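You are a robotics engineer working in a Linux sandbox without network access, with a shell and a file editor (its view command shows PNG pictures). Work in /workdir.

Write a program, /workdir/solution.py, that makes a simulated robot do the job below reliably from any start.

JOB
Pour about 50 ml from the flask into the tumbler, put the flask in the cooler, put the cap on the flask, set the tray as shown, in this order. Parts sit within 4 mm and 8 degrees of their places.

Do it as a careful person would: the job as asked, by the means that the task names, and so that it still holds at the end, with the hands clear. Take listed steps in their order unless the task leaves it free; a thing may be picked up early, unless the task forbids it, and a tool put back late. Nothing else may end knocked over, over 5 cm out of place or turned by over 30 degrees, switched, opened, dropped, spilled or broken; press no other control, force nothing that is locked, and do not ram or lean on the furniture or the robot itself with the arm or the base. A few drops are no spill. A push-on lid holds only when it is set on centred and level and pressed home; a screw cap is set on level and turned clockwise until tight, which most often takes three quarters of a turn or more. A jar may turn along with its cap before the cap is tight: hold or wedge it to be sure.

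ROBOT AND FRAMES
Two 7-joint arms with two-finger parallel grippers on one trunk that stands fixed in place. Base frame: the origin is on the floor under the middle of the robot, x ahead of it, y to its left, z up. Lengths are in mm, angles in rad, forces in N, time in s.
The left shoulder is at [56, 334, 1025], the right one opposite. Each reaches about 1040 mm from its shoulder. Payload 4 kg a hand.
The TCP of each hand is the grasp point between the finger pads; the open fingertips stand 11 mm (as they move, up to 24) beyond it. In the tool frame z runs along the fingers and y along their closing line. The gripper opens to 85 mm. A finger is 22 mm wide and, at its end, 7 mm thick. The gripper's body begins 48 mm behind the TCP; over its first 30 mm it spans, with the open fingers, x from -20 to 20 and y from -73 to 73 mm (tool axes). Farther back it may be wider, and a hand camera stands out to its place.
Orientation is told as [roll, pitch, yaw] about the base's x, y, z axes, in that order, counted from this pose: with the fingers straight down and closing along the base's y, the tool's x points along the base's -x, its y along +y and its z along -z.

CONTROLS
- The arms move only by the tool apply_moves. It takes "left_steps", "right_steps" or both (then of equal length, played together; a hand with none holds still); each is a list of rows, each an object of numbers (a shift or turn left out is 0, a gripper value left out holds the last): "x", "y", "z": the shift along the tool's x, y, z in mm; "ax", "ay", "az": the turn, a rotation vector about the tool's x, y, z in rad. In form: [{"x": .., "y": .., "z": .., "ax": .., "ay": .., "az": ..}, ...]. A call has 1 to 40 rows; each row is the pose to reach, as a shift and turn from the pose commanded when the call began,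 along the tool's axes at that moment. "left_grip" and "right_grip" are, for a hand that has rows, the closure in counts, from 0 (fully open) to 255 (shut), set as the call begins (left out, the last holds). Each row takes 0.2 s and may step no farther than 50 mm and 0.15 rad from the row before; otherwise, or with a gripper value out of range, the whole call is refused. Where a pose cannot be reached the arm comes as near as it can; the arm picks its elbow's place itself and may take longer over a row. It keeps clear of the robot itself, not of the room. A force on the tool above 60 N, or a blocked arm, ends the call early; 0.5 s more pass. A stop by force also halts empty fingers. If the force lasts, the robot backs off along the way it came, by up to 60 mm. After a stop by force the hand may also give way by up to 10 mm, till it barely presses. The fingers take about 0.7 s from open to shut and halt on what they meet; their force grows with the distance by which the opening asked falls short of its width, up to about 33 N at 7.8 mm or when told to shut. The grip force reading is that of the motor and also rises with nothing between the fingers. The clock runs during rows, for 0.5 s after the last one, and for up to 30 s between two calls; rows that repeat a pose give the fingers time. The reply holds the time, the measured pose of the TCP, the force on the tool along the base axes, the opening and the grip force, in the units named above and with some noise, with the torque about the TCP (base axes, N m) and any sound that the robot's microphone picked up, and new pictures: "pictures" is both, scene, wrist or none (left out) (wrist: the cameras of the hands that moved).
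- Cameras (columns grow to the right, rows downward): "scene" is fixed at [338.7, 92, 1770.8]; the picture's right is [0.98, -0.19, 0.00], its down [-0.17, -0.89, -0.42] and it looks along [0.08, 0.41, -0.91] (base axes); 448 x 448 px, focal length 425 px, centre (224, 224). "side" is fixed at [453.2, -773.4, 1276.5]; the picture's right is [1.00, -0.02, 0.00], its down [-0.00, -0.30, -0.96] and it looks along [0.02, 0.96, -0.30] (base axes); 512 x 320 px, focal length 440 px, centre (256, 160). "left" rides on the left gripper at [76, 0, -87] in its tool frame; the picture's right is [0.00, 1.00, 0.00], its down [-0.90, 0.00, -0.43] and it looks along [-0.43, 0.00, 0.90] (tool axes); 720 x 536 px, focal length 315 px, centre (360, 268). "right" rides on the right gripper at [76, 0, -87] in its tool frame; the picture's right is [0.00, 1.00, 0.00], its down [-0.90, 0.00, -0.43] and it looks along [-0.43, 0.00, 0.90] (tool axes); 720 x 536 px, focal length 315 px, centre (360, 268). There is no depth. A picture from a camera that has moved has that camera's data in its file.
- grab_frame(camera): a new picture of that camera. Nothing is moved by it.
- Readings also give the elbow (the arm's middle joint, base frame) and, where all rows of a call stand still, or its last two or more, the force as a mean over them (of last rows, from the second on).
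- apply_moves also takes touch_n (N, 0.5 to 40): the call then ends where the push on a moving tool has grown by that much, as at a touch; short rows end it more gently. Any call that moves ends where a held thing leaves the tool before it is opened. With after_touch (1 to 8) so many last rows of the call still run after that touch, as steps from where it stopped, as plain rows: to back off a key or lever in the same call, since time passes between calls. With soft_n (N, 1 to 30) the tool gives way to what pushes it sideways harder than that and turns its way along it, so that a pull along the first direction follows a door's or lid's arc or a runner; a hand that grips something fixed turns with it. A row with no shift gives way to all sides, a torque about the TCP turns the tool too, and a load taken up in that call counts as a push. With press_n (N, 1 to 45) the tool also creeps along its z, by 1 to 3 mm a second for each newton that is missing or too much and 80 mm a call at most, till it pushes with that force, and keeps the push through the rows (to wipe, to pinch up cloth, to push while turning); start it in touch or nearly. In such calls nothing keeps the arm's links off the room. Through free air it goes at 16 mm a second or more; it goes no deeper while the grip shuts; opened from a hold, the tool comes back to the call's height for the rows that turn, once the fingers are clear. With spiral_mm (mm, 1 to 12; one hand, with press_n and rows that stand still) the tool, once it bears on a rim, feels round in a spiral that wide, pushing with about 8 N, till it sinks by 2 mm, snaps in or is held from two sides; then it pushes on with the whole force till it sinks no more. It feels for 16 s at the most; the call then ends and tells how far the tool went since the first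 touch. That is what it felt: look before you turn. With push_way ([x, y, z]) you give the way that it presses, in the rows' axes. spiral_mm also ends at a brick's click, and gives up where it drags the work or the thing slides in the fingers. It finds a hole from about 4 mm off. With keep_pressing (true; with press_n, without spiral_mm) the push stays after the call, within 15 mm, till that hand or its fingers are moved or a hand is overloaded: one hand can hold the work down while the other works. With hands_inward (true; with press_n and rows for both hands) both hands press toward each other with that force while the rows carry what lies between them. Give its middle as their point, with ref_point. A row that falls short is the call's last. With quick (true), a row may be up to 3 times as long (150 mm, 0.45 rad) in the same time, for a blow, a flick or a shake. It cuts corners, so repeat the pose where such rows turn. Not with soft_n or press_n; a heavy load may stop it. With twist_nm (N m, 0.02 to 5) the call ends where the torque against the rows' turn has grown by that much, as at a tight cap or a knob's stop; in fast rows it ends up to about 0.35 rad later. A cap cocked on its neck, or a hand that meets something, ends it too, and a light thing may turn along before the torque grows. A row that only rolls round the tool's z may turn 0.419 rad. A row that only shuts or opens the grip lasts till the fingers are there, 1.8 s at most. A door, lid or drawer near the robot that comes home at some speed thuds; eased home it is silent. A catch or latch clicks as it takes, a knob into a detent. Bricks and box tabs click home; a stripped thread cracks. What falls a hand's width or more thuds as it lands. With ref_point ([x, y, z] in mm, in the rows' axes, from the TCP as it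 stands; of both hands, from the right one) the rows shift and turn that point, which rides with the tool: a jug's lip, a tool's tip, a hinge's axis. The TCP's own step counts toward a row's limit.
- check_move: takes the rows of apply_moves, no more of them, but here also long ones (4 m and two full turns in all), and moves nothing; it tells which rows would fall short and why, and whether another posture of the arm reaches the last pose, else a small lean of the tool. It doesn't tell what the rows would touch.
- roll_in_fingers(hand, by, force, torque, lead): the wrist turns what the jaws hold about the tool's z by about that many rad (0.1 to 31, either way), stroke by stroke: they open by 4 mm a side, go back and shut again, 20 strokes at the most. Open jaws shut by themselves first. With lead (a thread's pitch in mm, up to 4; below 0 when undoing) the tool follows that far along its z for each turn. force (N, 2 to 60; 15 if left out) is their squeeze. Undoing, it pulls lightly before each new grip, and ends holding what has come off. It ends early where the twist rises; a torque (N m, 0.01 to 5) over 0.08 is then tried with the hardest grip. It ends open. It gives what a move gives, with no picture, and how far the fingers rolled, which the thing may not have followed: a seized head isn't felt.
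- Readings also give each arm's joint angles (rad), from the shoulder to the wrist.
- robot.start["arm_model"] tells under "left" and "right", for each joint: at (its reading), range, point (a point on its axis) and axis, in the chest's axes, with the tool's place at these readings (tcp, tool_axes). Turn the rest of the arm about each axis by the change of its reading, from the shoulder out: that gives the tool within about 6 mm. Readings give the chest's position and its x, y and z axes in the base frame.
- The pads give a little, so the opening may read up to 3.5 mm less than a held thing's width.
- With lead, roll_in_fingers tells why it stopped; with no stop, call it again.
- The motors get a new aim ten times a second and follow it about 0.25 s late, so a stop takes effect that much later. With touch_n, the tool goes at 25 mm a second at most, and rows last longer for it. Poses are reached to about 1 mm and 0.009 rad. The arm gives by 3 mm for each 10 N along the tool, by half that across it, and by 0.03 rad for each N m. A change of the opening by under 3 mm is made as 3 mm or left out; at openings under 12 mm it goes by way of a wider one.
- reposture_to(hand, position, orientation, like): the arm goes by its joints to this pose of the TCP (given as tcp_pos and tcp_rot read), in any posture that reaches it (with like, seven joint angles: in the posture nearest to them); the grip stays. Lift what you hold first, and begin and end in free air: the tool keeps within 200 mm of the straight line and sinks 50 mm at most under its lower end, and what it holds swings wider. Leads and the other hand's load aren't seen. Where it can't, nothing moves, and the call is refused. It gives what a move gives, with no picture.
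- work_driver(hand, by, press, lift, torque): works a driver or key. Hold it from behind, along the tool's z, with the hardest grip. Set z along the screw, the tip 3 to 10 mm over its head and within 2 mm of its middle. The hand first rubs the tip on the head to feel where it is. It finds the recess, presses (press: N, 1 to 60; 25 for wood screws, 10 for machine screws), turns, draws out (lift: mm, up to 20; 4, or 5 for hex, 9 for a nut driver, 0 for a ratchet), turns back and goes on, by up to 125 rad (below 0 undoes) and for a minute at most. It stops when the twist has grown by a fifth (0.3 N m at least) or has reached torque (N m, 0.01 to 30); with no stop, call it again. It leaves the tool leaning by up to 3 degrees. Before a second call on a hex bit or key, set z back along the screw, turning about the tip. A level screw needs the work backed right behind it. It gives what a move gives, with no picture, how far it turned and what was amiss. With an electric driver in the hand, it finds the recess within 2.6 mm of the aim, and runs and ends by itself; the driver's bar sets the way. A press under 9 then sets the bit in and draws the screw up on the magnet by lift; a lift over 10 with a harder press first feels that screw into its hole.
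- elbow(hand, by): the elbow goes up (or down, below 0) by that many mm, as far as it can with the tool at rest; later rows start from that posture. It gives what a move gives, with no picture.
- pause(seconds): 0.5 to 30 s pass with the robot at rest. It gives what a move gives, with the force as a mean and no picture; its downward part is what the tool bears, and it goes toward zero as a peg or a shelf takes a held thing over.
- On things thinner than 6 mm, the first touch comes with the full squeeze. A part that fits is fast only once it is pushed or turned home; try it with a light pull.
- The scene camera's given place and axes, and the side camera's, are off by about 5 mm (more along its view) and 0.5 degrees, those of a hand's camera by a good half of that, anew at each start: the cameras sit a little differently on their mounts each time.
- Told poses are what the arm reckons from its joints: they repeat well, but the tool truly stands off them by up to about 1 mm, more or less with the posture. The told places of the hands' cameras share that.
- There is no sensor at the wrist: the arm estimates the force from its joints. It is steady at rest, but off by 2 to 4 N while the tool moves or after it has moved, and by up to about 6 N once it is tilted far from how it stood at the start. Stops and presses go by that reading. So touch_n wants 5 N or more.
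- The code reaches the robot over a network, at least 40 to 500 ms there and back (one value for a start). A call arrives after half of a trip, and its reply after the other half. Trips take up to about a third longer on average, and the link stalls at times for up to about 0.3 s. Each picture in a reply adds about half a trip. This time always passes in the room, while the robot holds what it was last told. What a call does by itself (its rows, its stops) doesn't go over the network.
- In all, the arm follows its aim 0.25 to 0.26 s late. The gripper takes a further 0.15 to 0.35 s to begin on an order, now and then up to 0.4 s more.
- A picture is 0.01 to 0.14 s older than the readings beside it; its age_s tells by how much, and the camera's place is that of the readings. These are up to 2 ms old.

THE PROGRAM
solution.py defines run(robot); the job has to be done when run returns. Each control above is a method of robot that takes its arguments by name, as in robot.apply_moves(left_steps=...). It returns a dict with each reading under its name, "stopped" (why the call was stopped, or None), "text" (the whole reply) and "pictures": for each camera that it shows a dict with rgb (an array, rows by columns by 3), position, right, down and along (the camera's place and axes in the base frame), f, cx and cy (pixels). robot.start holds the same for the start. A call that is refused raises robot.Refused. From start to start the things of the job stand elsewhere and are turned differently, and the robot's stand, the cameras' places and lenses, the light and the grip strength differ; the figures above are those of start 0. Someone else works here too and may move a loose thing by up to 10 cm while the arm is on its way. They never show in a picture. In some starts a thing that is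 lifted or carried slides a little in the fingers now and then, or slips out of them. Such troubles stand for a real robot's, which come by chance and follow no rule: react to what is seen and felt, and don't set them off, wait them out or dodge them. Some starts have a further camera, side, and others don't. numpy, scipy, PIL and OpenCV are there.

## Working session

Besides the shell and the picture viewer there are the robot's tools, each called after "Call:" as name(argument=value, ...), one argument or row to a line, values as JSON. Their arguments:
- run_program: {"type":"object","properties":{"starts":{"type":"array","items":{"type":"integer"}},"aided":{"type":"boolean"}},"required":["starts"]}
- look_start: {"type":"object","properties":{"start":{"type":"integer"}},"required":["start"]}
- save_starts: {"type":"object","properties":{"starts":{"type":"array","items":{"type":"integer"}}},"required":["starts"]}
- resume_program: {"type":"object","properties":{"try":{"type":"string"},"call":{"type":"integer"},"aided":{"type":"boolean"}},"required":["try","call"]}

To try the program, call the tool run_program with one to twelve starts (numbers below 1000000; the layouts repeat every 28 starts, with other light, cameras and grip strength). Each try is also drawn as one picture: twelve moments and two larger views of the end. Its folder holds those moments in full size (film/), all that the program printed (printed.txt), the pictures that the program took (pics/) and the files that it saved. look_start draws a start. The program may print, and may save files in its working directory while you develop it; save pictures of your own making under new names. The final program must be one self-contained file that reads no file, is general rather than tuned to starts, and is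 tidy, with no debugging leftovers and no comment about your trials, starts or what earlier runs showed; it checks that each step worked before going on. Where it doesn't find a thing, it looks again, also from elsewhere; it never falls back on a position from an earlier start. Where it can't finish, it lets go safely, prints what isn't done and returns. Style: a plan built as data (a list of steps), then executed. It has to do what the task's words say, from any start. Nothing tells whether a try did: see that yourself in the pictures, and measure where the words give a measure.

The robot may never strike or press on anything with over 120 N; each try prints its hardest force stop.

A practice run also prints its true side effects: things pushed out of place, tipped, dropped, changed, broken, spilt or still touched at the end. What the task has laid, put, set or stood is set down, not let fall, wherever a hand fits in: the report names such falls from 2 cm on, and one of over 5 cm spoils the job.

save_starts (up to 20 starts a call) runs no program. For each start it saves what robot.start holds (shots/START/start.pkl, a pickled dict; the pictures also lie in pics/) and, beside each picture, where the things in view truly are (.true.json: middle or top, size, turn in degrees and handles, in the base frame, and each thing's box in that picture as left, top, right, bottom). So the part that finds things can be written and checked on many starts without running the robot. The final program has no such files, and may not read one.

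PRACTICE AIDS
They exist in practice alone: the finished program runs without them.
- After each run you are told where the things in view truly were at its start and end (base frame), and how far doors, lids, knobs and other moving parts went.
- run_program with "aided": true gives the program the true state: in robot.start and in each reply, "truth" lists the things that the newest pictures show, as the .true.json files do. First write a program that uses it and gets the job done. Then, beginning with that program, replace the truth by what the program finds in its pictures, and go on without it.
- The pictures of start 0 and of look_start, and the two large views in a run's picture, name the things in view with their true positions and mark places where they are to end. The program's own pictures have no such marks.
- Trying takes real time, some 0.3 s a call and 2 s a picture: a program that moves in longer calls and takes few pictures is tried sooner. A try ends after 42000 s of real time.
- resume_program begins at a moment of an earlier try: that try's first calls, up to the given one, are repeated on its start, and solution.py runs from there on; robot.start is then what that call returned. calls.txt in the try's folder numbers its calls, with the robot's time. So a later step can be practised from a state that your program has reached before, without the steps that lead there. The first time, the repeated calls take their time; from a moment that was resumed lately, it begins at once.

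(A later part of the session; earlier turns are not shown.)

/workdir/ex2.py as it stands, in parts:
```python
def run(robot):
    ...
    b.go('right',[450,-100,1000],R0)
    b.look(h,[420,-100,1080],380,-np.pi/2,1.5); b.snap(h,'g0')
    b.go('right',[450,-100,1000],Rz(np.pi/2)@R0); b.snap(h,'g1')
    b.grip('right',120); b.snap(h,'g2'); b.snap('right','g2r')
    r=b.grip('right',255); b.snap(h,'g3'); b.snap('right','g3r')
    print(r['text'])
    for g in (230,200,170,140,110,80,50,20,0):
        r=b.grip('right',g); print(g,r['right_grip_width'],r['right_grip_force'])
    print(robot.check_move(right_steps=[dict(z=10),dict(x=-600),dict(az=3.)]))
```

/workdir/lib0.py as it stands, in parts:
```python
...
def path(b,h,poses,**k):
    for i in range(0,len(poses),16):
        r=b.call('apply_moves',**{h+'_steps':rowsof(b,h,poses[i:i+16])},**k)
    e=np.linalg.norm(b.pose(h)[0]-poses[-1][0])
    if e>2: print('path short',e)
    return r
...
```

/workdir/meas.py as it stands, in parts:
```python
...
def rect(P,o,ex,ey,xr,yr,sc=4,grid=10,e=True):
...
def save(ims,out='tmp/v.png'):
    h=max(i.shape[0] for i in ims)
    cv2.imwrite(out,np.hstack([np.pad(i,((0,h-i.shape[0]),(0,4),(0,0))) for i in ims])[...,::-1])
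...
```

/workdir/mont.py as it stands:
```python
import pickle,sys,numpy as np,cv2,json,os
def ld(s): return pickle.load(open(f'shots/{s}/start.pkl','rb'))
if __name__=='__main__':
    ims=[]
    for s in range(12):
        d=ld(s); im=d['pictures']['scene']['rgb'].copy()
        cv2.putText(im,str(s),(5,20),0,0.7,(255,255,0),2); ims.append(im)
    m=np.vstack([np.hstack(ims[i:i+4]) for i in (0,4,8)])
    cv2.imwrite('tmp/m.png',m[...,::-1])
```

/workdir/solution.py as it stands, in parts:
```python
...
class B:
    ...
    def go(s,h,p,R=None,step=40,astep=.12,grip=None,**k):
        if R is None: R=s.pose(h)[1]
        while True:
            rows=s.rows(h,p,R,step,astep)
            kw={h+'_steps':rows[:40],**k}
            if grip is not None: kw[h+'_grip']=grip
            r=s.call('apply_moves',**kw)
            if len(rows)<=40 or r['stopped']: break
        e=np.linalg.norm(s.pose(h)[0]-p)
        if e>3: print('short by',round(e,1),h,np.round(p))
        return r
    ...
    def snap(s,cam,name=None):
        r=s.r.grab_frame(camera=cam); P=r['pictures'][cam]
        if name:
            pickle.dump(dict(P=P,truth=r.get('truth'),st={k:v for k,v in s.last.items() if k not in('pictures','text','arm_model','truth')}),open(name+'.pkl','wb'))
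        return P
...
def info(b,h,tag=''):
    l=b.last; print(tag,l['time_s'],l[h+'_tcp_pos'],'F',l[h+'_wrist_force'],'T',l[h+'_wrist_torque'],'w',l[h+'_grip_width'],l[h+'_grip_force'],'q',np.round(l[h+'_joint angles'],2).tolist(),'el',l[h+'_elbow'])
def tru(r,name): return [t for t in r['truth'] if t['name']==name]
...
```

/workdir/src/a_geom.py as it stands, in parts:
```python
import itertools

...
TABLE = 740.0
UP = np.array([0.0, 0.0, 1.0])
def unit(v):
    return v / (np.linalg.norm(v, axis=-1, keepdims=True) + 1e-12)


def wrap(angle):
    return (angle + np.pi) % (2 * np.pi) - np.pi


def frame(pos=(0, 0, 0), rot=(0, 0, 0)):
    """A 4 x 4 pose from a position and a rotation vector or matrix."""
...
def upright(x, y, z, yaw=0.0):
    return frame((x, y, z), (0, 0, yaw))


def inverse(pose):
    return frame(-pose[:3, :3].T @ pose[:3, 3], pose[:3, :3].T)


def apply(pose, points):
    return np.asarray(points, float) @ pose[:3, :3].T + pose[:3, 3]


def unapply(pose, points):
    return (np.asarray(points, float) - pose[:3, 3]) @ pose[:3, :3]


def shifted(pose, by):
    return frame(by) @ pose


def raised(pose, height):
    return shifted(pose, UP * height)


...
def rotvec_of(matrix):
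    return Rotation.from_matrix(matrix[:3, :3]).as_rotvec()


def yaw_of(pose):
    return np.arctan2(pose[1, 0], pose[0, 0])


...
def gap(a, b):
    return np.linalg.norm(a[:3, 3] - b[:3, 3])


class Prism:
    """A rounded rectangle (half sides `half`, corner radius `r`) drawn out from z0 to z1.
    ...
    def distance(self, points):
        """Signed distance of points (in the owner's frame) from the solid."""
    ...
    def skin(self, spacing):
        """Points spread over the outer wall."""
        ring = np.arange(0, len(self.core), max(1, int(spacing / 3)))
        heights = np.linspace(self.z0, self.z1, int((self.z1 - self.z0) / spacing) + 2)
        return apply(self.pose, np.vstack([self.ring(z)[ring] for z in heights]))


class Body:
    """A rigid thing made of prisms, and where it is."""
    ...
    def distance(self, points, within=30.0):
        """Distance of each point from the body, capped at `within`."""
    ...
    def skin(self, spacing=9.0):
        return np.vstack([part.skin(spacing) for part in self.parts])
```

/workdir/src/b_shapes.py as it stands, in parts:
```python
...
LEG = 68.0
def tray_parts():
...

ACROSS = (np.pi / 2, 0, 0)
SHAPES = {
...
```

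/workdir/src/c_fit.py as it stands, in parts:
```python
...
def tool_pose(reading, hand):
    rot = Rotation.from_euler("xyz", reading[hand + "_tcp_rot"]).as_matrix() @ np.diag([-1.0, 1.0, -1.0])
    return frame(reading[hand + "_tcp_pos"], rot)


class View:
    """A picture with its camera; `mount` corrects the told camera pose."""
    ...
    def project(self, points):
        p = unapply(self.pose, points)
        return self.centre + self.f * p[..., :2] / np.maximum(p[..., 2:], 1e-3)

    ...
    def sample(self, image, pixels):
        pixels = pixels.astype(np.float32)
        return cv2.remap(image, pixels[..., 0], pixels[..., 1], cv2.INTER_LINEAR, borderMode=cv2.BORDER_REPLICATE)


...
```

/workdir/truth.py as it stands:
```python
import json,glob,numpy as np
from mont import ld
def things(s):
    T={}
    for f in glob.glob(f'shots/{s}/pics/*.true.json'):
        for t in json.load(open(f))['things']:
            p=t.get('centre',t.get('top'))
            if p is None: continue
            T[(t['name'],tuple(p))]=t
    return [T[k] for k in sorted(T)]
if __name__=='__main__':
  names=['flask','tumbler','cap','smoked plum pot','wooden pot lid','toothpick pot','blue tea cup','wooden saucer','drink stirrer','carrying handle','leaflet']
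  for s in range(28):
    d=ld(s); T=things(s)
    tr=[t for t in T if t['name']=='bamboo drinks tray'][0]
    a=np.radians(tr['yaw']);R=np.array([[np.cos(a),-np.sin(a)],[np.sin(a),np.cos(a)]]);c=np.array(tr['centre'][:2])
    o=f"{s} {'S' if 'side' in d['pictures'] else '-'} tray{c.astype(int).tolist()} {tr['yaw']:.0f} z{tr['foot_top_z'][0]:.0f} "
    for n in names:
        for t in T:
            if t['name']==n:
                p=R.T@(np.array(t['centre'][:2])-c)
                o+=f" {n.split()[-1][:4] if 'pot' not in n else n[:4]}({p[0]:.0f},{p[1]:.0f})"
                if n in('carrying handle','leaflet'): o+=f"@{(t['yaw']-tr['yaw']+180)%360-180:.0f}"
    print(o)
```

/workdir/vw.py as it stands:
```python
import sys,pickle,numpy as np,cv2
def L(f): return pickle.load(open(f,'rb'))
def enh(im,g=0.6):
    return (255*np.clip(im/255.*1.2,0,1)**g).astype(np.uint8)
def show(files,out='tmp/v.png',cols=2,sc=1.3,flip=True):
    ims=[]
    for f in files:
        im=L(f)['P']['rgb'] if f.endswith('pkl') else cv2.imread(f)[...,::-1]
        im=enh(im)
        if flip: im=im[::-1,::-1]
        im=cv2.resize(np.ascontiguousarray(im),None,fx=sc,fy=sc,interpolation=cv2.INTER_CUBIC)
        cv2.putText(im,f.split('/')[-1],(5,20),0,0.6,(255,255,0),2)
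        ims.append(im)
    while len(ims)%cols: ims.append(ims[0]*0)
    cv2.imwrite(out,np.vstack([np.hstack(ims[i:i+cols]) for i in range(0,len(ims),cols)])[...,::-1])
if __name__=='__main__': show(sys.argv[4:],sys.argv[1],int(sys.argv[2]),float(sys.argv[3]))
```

View /workdir/tmp/v.png

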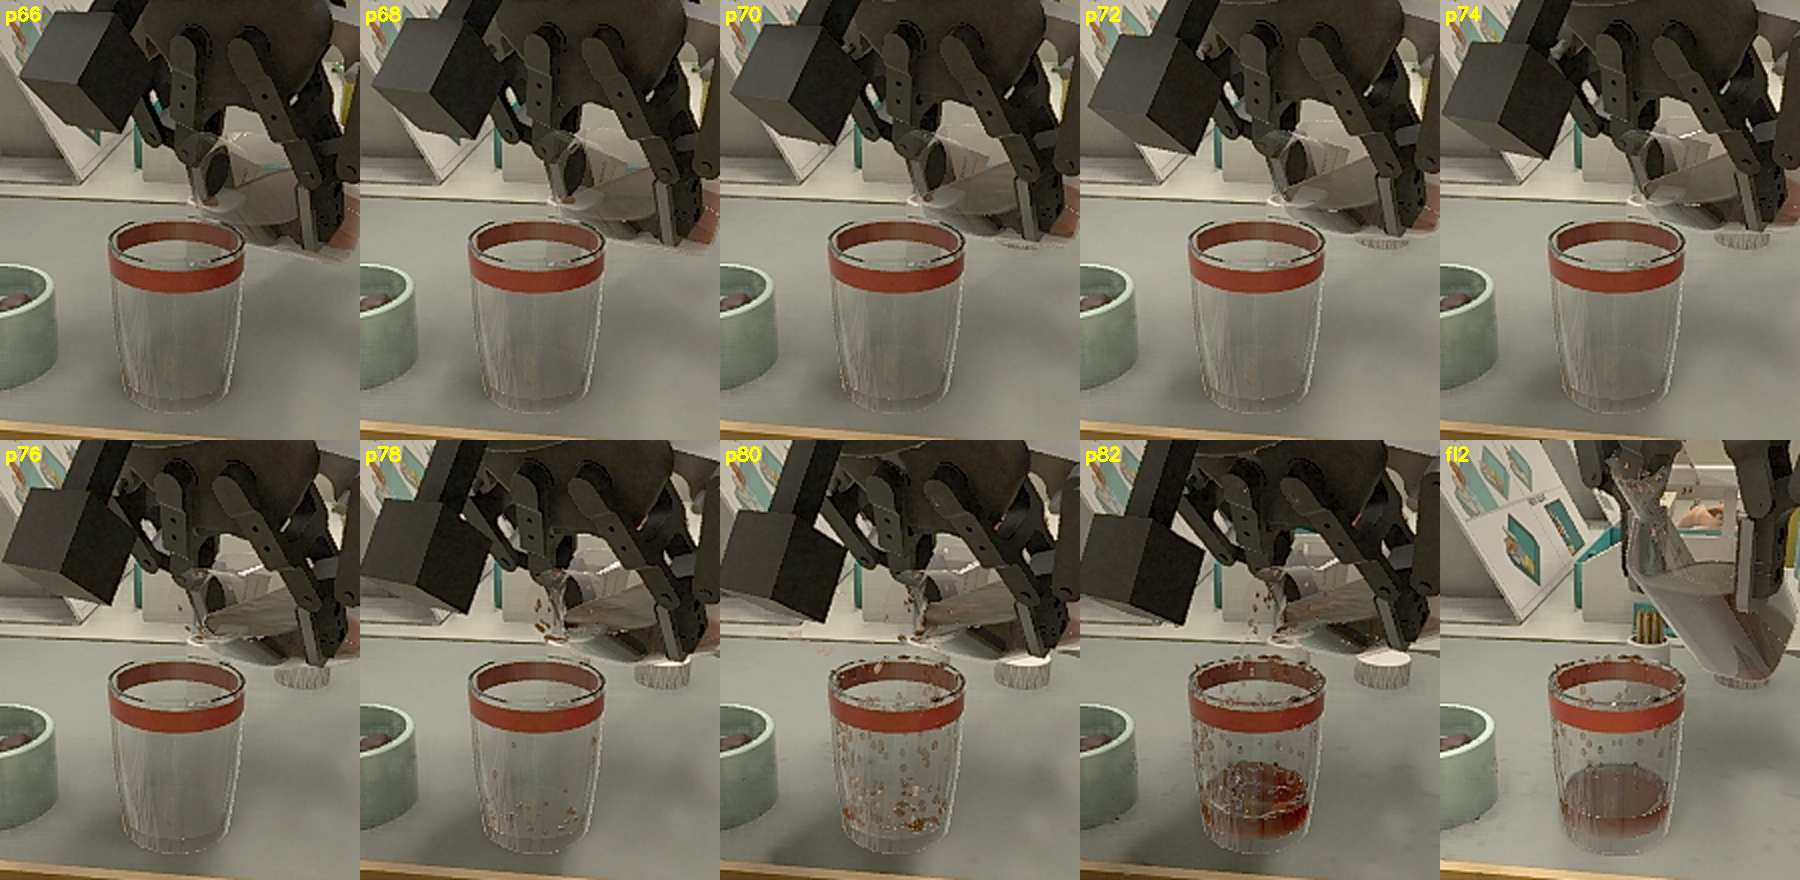

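View /workdir/tmp/v2.png

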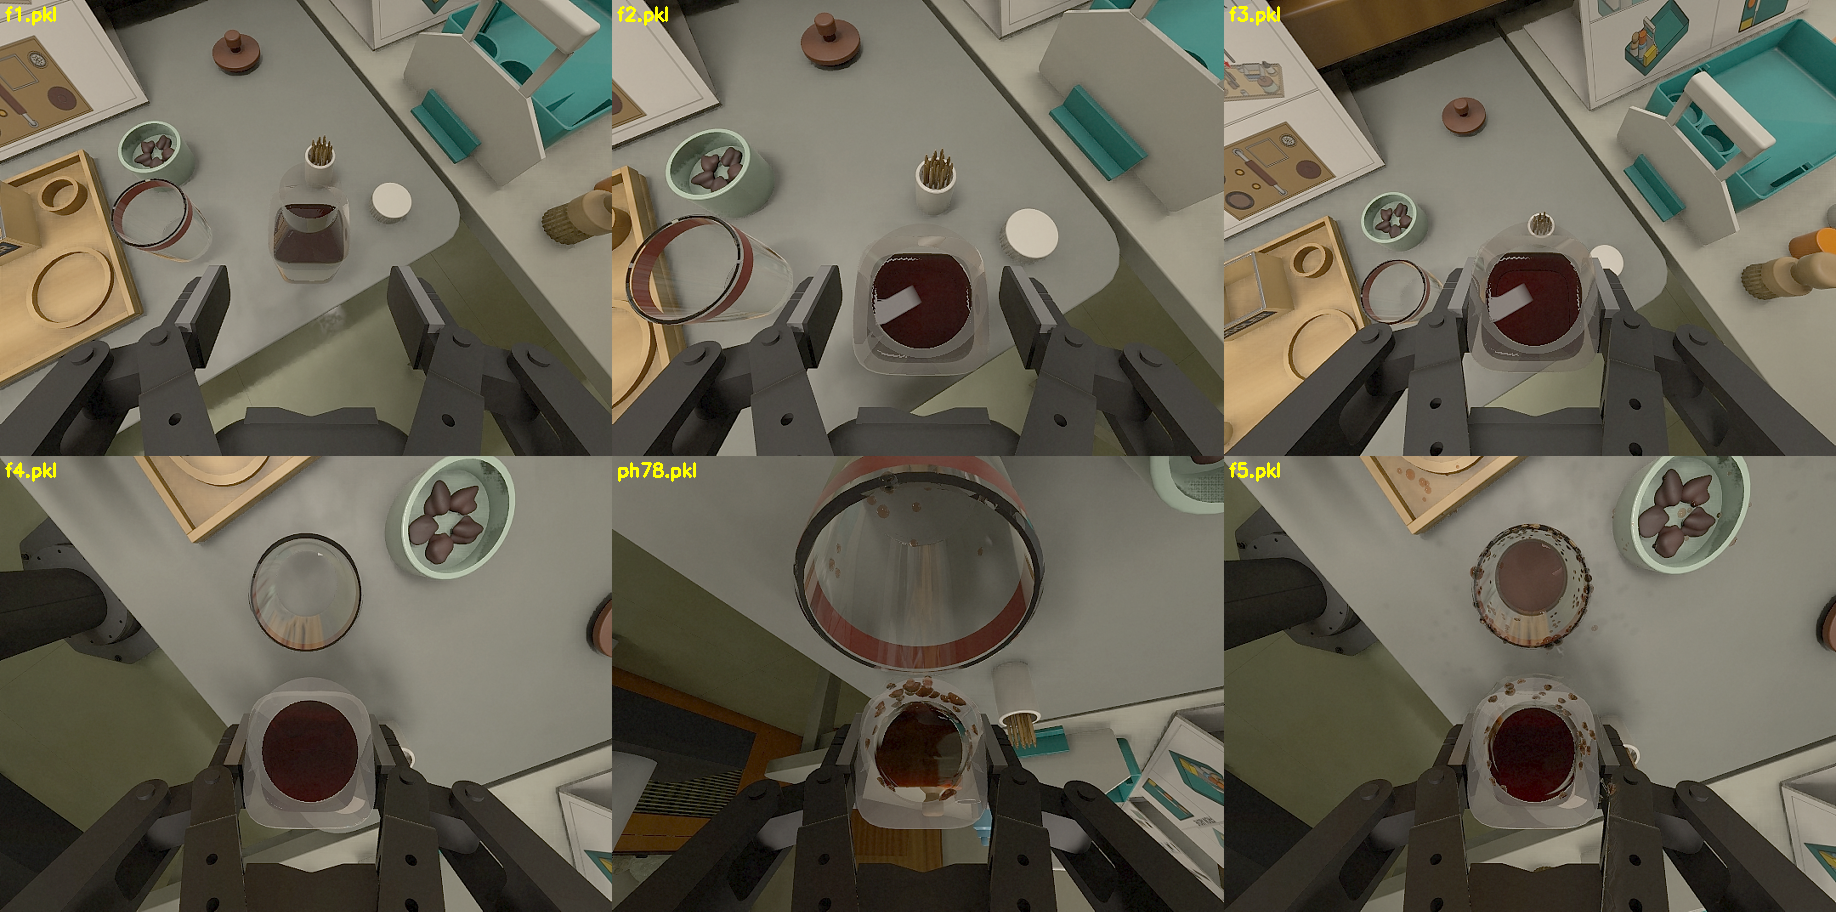

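```bash
cd /workdir; R=runs/006_start6; ls -l --time-style=full-iso $R/*.pkl | awk '{print substr($7,1,10),$9}' | sed 's/runs.006_start6.//' | sort | tr '\n' ';'; echo; for r in runs/004_start6; do ls -l --time-style=full-iso $r/*.pkl | awk '{print substr($7,1,10)}' | sort | sed -n '1p;$p'; done; python3 - <<'E'
from vw import *
R='runs/006_start6/'
a=enh(L(R+'f5.pkl')['P']['rgb'])[30:450,200:520]; b=enh(L(R+'p82.pkl')['P']['rgb'])[::-1,::-1][150:360,280:440]
cv2.imwrite('tmp/v.png',np.hstack([cv2.resize(a,None,fx=2.5,fy=2.5,interpolation=cv2.INTER_CUBIC),cv2.resize(b,None,fx=5,fy=5,interpolation=cv2.INTER_CUBIC)])[...,::-1])
E
```

```text
00:29:56.8 f0.pkl;00:29:59.2 f1.pkl;00:30:01.8 f2.pkl;00:30:10.0 f3.pkl;00:30:19.3 fl.pkl;00:30:33.1 f4.pkl;00:30:48.2 p62.pkl;00:30:57.4 p64.pkl;00:31:06.5 p66.pkl;00:31:31.5 p68.pkl;00:31:55.8 p70.pkl;00:31:58.7 ph70.pkl;00:32:24.5 p72.pkl;00:32:52.7 p74.pkl;00:34:04.8 p76.pkl;00:35:30.1 p78.pkl;00:35:44.9 ph78.pkl;00:37:07.7 p80.pkl;00:38:43.5 p82.pkl;00:39:44.0 f5.pkl;00:39:48.1 fl2.pkl;
00:20:52.9
00:23:00.0
```

View /workdir/tmp/v.png

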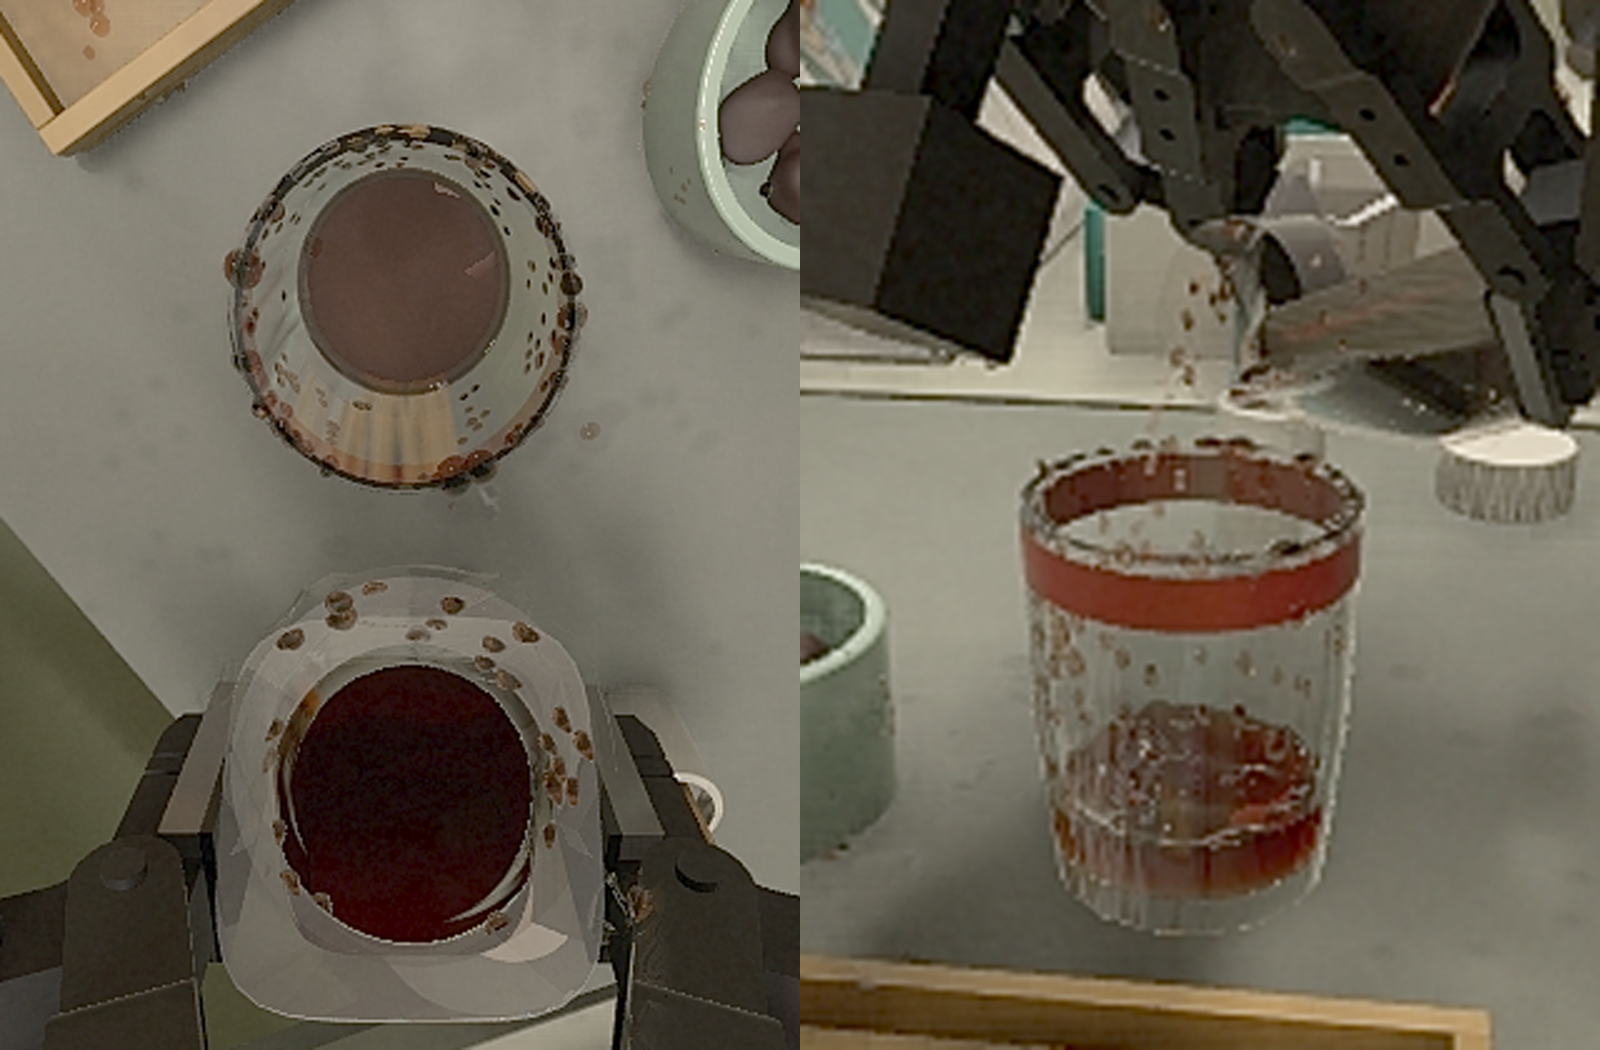

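```bash
cd /workdir; cat > col1.py <<'E'
from dev import *
from truth import things, ld
for s in range(0,28,2):
    d=ld(s); T=things(s); tr=[t for t in T if t['name']=='bamboo drinks tray'][0]
    pose=upright(*tr['centre'][:2],740,np.radians(tr['yaw']))
    v=View(d['pictures']['scene'],np.eye(4))
    g=lambda xs,ys,z:np.median(v.sample(v.rgb,v.project(apply(pose,np.array([[[x,y,z] for x in xs for y in ys]])))).reshape(-1,3),0)
    a=g(range(-130,130,10),range(-80,80,10),8); b=g(range(-400,400,10),range(-150,100,10),0)
    print(s,a,b,np.log(a[0]/a[2]).round(2),np.log(b[0]/b[2]).round(2),np.log(a/b), 'rt',np.round(d['right_joint angles'],1)[[4,6]],np.round(d['left_joint angles'],1)[[4,6]])
E
python3 col1.py; python3 - <<'E'
import sys; sys.path.insert(0,'/workdir')
from meas import *
import os; os.chdir('/workdir')
P=L('runs/004_start6/ol3.pkl')['P']; P2=L('runs/003_start6/a0.pkl')['P']; P3=L('runs/004_start6/g0.pkl')['P']
save([rect(P,[632+2,302+3,745],[-1,0,0],[0,0,1],(-90,90),(0,190),4),rect(L('runs/004_start6/ol1.pkl')['P'],[632,302,745],[1,0,0],[0,0,1],(-90,90),(0,190),4)])
E
```

```text
0 [118.5  85.5  51. ] [76. 68. 52.] 0.84 0.38 [ 0.44  0.23 -0.02] rt [-0.   2.3] [-0.  -1.8]
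2 [107.  83.  54.] [81. 77. 58.] 0.68 0.33 [ 0.28  0.08 -0.07] rt [0.  2.2] [-0.1 -2.6]
4 [135. 108.  73.] [87. 84. 69.] 0.61 0.23 [0.44 0.25 0.06] rt [0.5 2.5] [0.  2.5]
6 [163.  131.   89.5] [105. 102.  85.] 0.6 0.21 [0.44 0.25 0.05] rt [0.5 2.6] [-0.3 -2.4]
8 [161.5 135.   96. ] [105. 107.  93.] 0.52 0.12 [0.43 0.23 0.03] rt [-0.1 -2.6] [-0.1  2.4]
10 [137.  108.5  74. ] [90. 87. 72.] 0.62 0.22 [0.42 0.22 0.03] rt [0.6 2.5] [0.2 2.5]
12 [139. 108.  69.] [87. 82. 66.] 0.7 0.28 [0.47 0.28 0.04] rt [0.6 2.5] [-0.3 -2.4]
14 [115.   86.5  52. ] [80. 73. 53.] 0.79 0.41 [ 0.36  0.17 -0.02] rt [-0.2 -2.5] [-0.   2.3]
16 [144. 113.  74.] [89. 86. 70.] 0.67 0.24 [0.48 0.27 0.06] rt [0.  2.3] [-0.  -2.6]
18 [121.  97.  61.] [81. 79. 61.] 0.68 0.28 [0.4  0.21 0.  ] rt [0.6 2.6] [0.1 2.5]
20 [113.  90.  63.] [78. 74. 62.] 0.58 0.23 [0.37 0.2  0.02] rt [0.5 2.6] [0.4 2.4]
22 [141. 109.  70.] [94. 88. 67.] 0.7 0.34 [0.41 0.21 0.04] rt [0.4 2.4] [0.  2.5]
24 [103.  85.  64.] [76. 76. 67.] 0.48 0.13 [ 0.3   0.11 -0.05] rt [-0.2 -2.5] [0.  2.4]
26 [149. 120.  79.] [97. 93. 74.] 0.63 0.27 [0.43 0.25 0.07] rt [0.3 2.5] [0.2 2.5]
```

View /workdir/tmp/v.png

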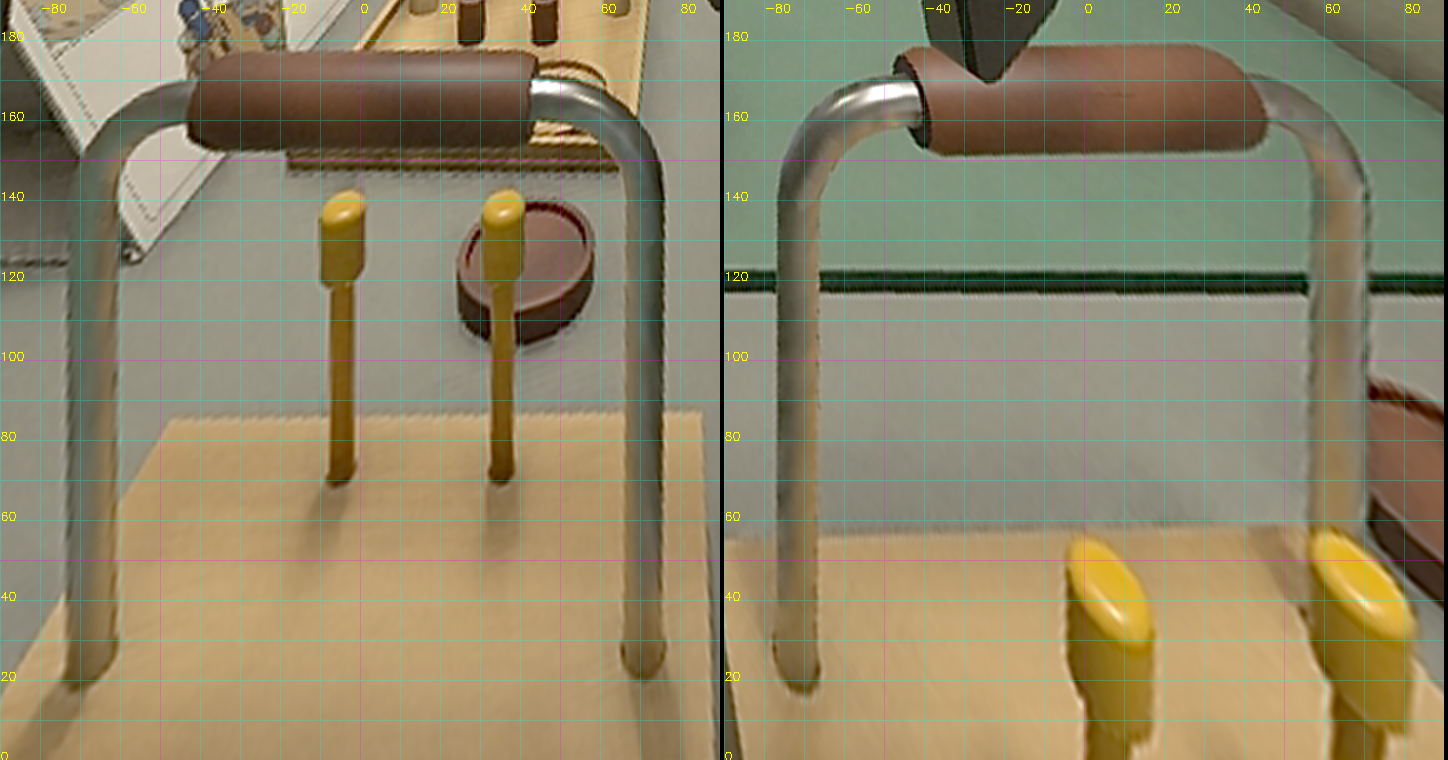

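```bash
cd /workdir; python3 - <<'E'
s=open('src/b_shapes.py').read()
a=s.index('ACROSS = ')
s=s[:a]+'''def rod(a, b, r=0.0, **shape):
    """A prism from a to b, which differ in y and z only."""
    a, b = np.array(a, float), np.array(b, float)
    return Prism(0, np.linalg.norm(b - a), r, at=a[:2], lift=a[2],
                 rot=(np.arctan2(a[1] - b[1], b[2] - a[2]), 0, 0), **shape)


def handle_parts():
    parts = [rod((0, -42, 165), (0, 42, 165), 10.3)]
    for side in (1, -1):
        bend = [(0, side * (44 + 24 * np.cos(a)), 141 + 24 * np.sin(a)) for a in np.linspace(0, np.pi / 2, 5)]
        parts.append(Prism(0, 141, 4.7, at=(0, side * LEG), edges="sb"))
        parts += [rod(a, b, 4.7, edges="s") for a, b in zip(bend, bend[1:])]
    return parts


SHAPES = {
    "tray": tray_parts(),
    "leaflet": [rod((0, 0.5, 0.5), (0, 134, 264.5), half=(210, 0.5)),
                rod((0, 190, 0), (0, 137, 260), half=(210, 2), edges="")],
    "flask": [Prism(0, 92, 9, half=(16, 16), edges=""), Prism(92, 116, 27, 14, edges=""),
              Prism(116, 138, 14, edges="")],
    "saucer": [Prism(0, 12, 28.7, edges="bs"), Prism(12, 15.6, 28.7, wall=3.3, edges="tI")],
    "cup": [Prism(0, 67.6, 22.6, 27, edges="tbs")],
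    "tumbler": [Prism(0, 57, 22.6, 26.2, edges="", clear=True), Prism(57, 65.6, 26.5, wall=0.3, edges="tb", clear=True),
                Prism(65.6, 68, 26.7, edges="", clear=True)],
    "pot": [Prism(0, 36, 28.5, wall=3.1, edges="tisb")],
    "lid": [Prism(0, 6.5, 25, edges=""), Prism(6.5, 11.4, 28.6), Prism(11.4, 19, 5.8, edges="s"),
            Prism(19, 30, 8.6, edges="ts")],
    "picks": [Prism(0, 39.3, 13.5, edges="tsb"), Prism(39.3, 58, 8, edges="")],
    "cap": [Prism(0, 16.5, 18.4)],
    "stirrer": [Prism(0, 88, 3.25, edges="sb"), Prism(88, 106.4, 6.1)],
    "handle": handle_parts(),
    "block": [Prism(0, 32, half=(38, 85))],
}


def make(kind, pose):
    return Body(kind, SHAPES[kind], pose)


def fingertip(opening):
    """How far the fingertips stand beyond the TCP."""
    return 11 + 57 * (np.sqrt(1 - (opening / 114 - 0.1045) ** 2) - 0.767)


@functools.cache
def hand_parts(opening):
    """The gripper as its own camera sees it, in the tool frame."""
    tip, y = fingertip(opening), opening / 2
    parts = [Prism(-100, -47, half=(9, 22), edges=""), Prism(-100, -68, half=(15, 42), edges="")]
    for side in (1, -1):
        parts += [Prism(tip - 37.5, tip, half=(11, 3.5), at=(0, side * (y + 3.5))),
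                  Prism(tip - 38, tip - 6, half=(9, 3.5), at=(0, side * (y + 10.5)), edges=""),
                  Prism(tip - 51, tip - 36, half=(14, 14), at=(0, side * (y + 16)), edges=""),
                  rod((0, side * (y + 24), tip - 44), (0, side * (54 + y * 0.27), -70 - y * 0.45), half=(14, 7), edges=""),
                  rod((0, side * (y + 7), tip - 40), (0, side * 13, -84), half=(19.5, 7), edges="")]
    return parts


@functools.cache
def hand_skin(opening):
    """Points on the gripper, its camera and the wrist, in the tool frame."""
    gripper = [part.skin(7.0) for part in hand_parts(opening)]
    rear = [Prism(-119, -82, half=(14, 19), at=(-41, 0)), Prism(-113, -81, half=(17, 13), at=(84, 0)),
            Prism(-125, -105, half=(17, 6), at=(52, 0)), Prism(-166, -138, half=(22, 46), at=(58, 0)),
            Prism(-230, -100, 39), Prism(-355, -230, 50)]
    return np.vstack(gripper + [part.skin(14.0) for part in rear])
'''
open('src/b_shapes.py','w').write(s)
s=open('src/a_geom.py').read().replace('import itertools','import functools\nimport itertools')
open('src/a_geom.py','w').write(s)
E
cat > src/e_motion.py <<'E'


# ---------------------------------------------------------------- moving the arms

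NEAREST, FARTHEST = 285.0, 712.0
LEVELS = (0, 60, 100, 130, 160, 200, 240, 290, 340, 400)


class Trouble(Exception):
    """A step cannot go on as it was planned."""


def hand_pose(pos, heading, lean, roll=0.0):
    """Camera side toward `heading`, fingers leaning that way by `lean` and sideways by `roll`."""
    return frame(pos, Rotation.from_euler("ZYX", [heading, -lean, np.pi + roll]).as_matrix())


def heading_of(pose):
    return np.arctan2(pose[0, 1], -pose[1, 1])


def blend(a, b, t, turn=None):
    """The pose part way from a to b, turning about the vertical by `turn` in all."""
    turn = wrap(heading_of(b) - heading_of(a)) if turn is None else turn
    rest = rotvec_of(a.T @ frame(rot=-UP * turn) @ b)
    rot = frame(rot=UP * turn * t) @ frame(rot=a[:3, :3]) @ frame(rot=rest * t)
    return frame(a[:3, 3] + (b[:3, 3] - a[:3, 3]) * t, rot[:3, :3])


def stride(a, b, step, swing):
    """How many rows it takes from a to b."""
    return max(gap(a, b) / step, np.linalg.norm(rotvec_of(a.T @ b)) / swing)


def paced(poses, step, swing, ease=0):
    """Evenly timed poses along a chain of poses, easing in and out over `ease` rows."""
    lengths = np.r_[0, np.cumsum([stride(a, b, step, swing) + 1e-6 for a, b in zip(poses, poses[1:])])]
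    for count in itertools.count(max(1, int(np.ceil(lengths[-1])))):
        speed = np.minimum(1, np.minimum(np.arange(1, count + 1), np.arange(count, 0, -1)) / (ease + 1))
        if speed.sum() >= lengths[-1]:
            break
    out = []
    for s in np.cumsum(speed) / speed.sum() * lengths[-1]:
        i = min(np.searchsorted(lengths, s) - 1, len(poses) - 2)
        out.append(blend(poses[i], poses[i + 1], (s - lengths[i]) / (lengths[i + 1] - lengths[i])))
    return out


def clearance(poses, points, bodies, cap=15.0):
    """The least distance, up to cap, of points carried through the poses from the bodies and the table."""
    cloud = np.vstack([apply(pose, points) for pose in poses])
    least = min(cap, cloud[:, 2].min() - TABLE)
    for body in bodies:
        least = min(least, body.distance(cloud, cap).min())
    return least


class Arm:
    """One arm: what it can reach, and its moves, grip and camera."""

    def __init__(self, robot, state, name):
        self.robot, self.state, self.name = robot, state, name
        model = robot.start["arm_model"][name]
        self.shoulder = np.add(model["point"][1], robot.start["chest position"])
        self.length = np.linalg.norm(np.subtract(model["tcp"], model["point"][5]))
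        self.sense = -np.sign(model["axis"][6][2] * model["tool_axes"][2][2])
        self.mount = np.eye(4)
        self.held = None

    @property
    def pose(self):
        return tool_pose(self.state, self.name)

    @property
    def opening(self):
        return self.state[self.name + "_grip_width"]

    def wrist(self, pose):
        return pose[:3, 3] - self.length * pose[:3, 2] - self.shoulder

    def bearing(self, pose):
        wrist = self.wrist(pose)
        return np.arctan2(wrist[1], wrist[0])

    def twist(self, pose):
        """The heading counted from the arm's own direction: about what the wrist joints have to turn."""
        return wrap(heading_of(pose) - self.bearing(pose))

    def twist_now(self):
        joints = self.state[self.name + "_joint angles"]
        wound = self.sense * (joints[4] + joints[6])
        return wound + wrap(self.twist(self.pose) - wound)

    def strain(self, pose):
        """0 for a pose well within reach, 1 at the limit."""
        wrist = self.wrist(pose)
        d = np.linalg.norm(wrist)
        if not NEAREST <= d <= FARTHEST:
            return np.inf
        lift = np.arccos((314 ** 2 + d ** 2 - 421 ** 2) / (2 * 314 * d))
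        over = unit(UP - wrist * wrist[2] / d ** 2)
        bend = np.arccos(np.clip((wrist / d * np.cos(lift) - over * np.sin(lift)) @ pose[:3, 2], -1, 1))
        return max(0, (d - 650) / (FARTHEST - 650), (350 - d) / (350 - NEAREST), (bend - 1.55) / 0.4,
                   (abs(self.twist(pose)) - 1.3) / 1.1, (abs(self.bearing(pose)) - 1.6) / 0.6)

    def within_reach(self, pose):
        """The pose, moved level toward or away from the shoulder as far as the reach asks."""
        wrist = self.wrist(pose)
        flat = np.linalg.norm(wrist[:2])
        low, high = np.sqrt(np.maximum(np.square([NEAREST + 1, FARTHEST - 1]) - wrist[2] ** 2, 200 ** 2))
        return shifted(pose, [*(wrist[:2] / flat * (np.clip(flat, low, high) - flat)), 0])

    def bulk(self, opening=None, held=None):
        points = hand_skin(round(self.opening if opening is None else opening))
        return points if held is None else np.vstack([points, apply(held.pose, held.skin())])

    def route(self, start, goal, points, bodies, via, twist=None):
        """The lowest clear chain of poses from start to goal, or None."""
        twist = self.twist(start) if twist is None else twist
        turn = self.bearing(goal) - self.bearing(start) + self.twist(goal) - twist
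        need = min(12, clearance([start, goal], points, bodies) - 1)
        for detour, level in itertools.product((False, True), LEVELS):
            a, b = (raised(pose, max(0, TABLE + level - pose[2, 3])) for pose in (start, goal))
            count = int(max(gap(a, b) / 30, abs(turn) / 0.25, stride(a, b, 30, 0.25), 6 * detour)) + 1
            chain = [blend(a, b, t, turn) for t in np.linspace(0, 1, count + 1)]
            if detour:
                pull = np.array([*(via - chain[count // 2][:3, 3])[:2], 0])
                chain = [shifted(pose, pull * np.sin(np.pi * i / count)) for i, pose in enumerate(chain)]
            chain = paced([start] + chain + [goal], 15, 0.1)
            chain = [start] + [self.within_reach(pose) for pose in chain[:-1]] + [goal]
            if clearance(chain[::4], points, bodies) >= need and clearance(chain, points, bodies) >= need:
                return chain
        return None

    def call(self, control, **arguments):
        try:
            reply = getattr(self.robot, control)(**arguments)
        except self.robot.Refused as refusal:
            raise Trouble(f"{control} was refused: {refusal}") from refusal
        self.state.update({key: value for key, value in reply.items() if key in self.state})
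        return reply

    def rows(self, poses):
        back = inverse(self.pose)
        return [dict(zip(("x", "y", "z", "ax", "ay", "az"), map(float, (*step[:3, 3], *rotvec_of(step)))))
                for step in (back @ pose for pose in poses)]

    def can_follow(self, poses):
        reply = self.call("check_move", **{self.name + "_steps": self.rows(poses)})
        return "short" not in reply["text"]

    def play(self, poses, opening=None, **options):
        """One call through the given poses."""
        if opening is not None:
            options[self.name + "_grip"] = int(np.clip(round((85.7 - opening) / 0.337), 0, 255))
        return self.call("apply_moves", **{self.name + "_steps": self.rows(poses)}, **options)

    def follow(self, chain, step=45.0, swing=0.13, ease=0, **options):
        """Go through a chain of poses; gives the last reply."""
        poses = paced([self.pose] + list(chain), step, swing, ease)
        while True:
            start = self.pose
            count = sum(1 for _ in itertools.takewhile(
                lambda pose: np.linalg.norm(rotvec_of(start.T @ pose)) < 2.9, poses[:40]))
            reply = self.play(poses[:count], **options)
            if reply["stopped"] or count == len(poses) or stride(self.pose, poses[count], 50, 0.15) > 1:
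                return reply
            poses = poses[count:]

    def grip(self, opening):
        self.play([self.pose], opening)

    def view(self, reply=None):
        """The hand camera's picture from a reply, or a new one."""
        picture = (reply or {}).get("pictures", {}).get(self.name)
        picture = picture or self.call("grab_frame", camera=self.name)["pictures"][self.name]
        return View(picture, self.mount, Body("hand", hand_parts(round(self.opening, 1)), self.pose))
E
cat > t_survey.py <<'E'

import pickle
CAMERA=np.array([76,0,-87.])
def run(robot):
    state=dict(robot.start); arms=[Arm(robot,state,h) for h in('left','right')]
    tr=[t for t in robot.start['truth'] if t['name']=='bamboo drinks tray'][0]
    tray=make('tray',upright(*tr['centre'][:2],740,np.radians(tr['yaw'])))
    bodies=[make('leaflet',tray.pose@upright(0,110,0)),Body('stuff',[Prism(0,185,half=(700,400))],tray.pose)]
    via=apply(tray.pose,(0,-150,0))
    data=[]
    def go(arm,goal,name):
        chain=arm.route(arm.pose,goal,arm.bulk(),bodies,via,arm.twist_now())
        if chain is None: print('no route',name); return
        r=arm.follow(chain,pictures='wrist' if name!='park' else 'none')
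        q=state[arm.name+'_joint angles']
        if gap(arm.pose,goal)>2 or r['stopped'] or abs(q[6])>2.9 or abs(q[4])>2.5 or state[arm.name+'_elbow'][2]<1150: print(arm.name,name,round(gap(arm.pose,goal),1),r['stopped'],np.round(q,1),state[arm.name+'_elbow'],round(arm.twist(goal),2),round(arm.strain(goal),2))
        if name!='park': data.append(dict(name=name,side=arm.name,P=r['pictures'][arm.name],truth=r.get('truth'),st={k:v for k,v in state.items() if k.startswith(('left','right'))}))
    def park(arm):
        s=np.sign(arm.shoulder[1]); go(arm,hand_pose(arm.shoulder+(330,s*170,90),s*.48,0.),'park')
    for arm in arms: park(arm)
    data.append(dict(name='scene',P=robot.grab_frame(camera='scene')['pictures']['scene']))
    work=[a for a in arms if np.linalg.norm((a.shoulder-tray.pos)[:2])<800]
    ahead=yaw_of(tray.pose)+np.pi/2
    def station(arm,spot,heading,lean,height):
        pose=hand_pose((0,0,0),heading,lean); pose[:3,3]=apply(tray.pose,(*spot,height))-pose[:3,:3]@CAMERA
        return arm.within_reach(pose)
    for arm in work:
        d=tray.pos-arm.shoulder; b=np.arctan2(d[1],d[0])
        for k,(turn,lean) in enumerate(((1.2,.3),(0,.6),(-1.2,.3))):
            back=unapply(tray.pose,tray.pos-np.array([np.cos(b+turn),np.sin(b+turn),0])*(30 if turn else 110))[:2]
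            go(arm,station(arm,back+(0,-25),b+turn,lean,335),f'tray{k}')
        for side in (1,-1):
            spot=apply(tray.pose,(side*300,0,0))
            if arm is min(work,key=lambda a:np.linalg.norm(a.shoulder-spot)):
                for k,(x,y,turn,lean) in enumerate(((360,-70,.3,.45),(260,60,-.35,.5))):
                    go(arm,station(arm,(side*x,y),ahead+side*turn,lean,370),f'side{side}_{k}')
        park(arm)
    pickle.dump(data,open('data.pkl','wb'))
E
cat src/*.py t_survey.py > solution.py
```

```text
(no output)
```

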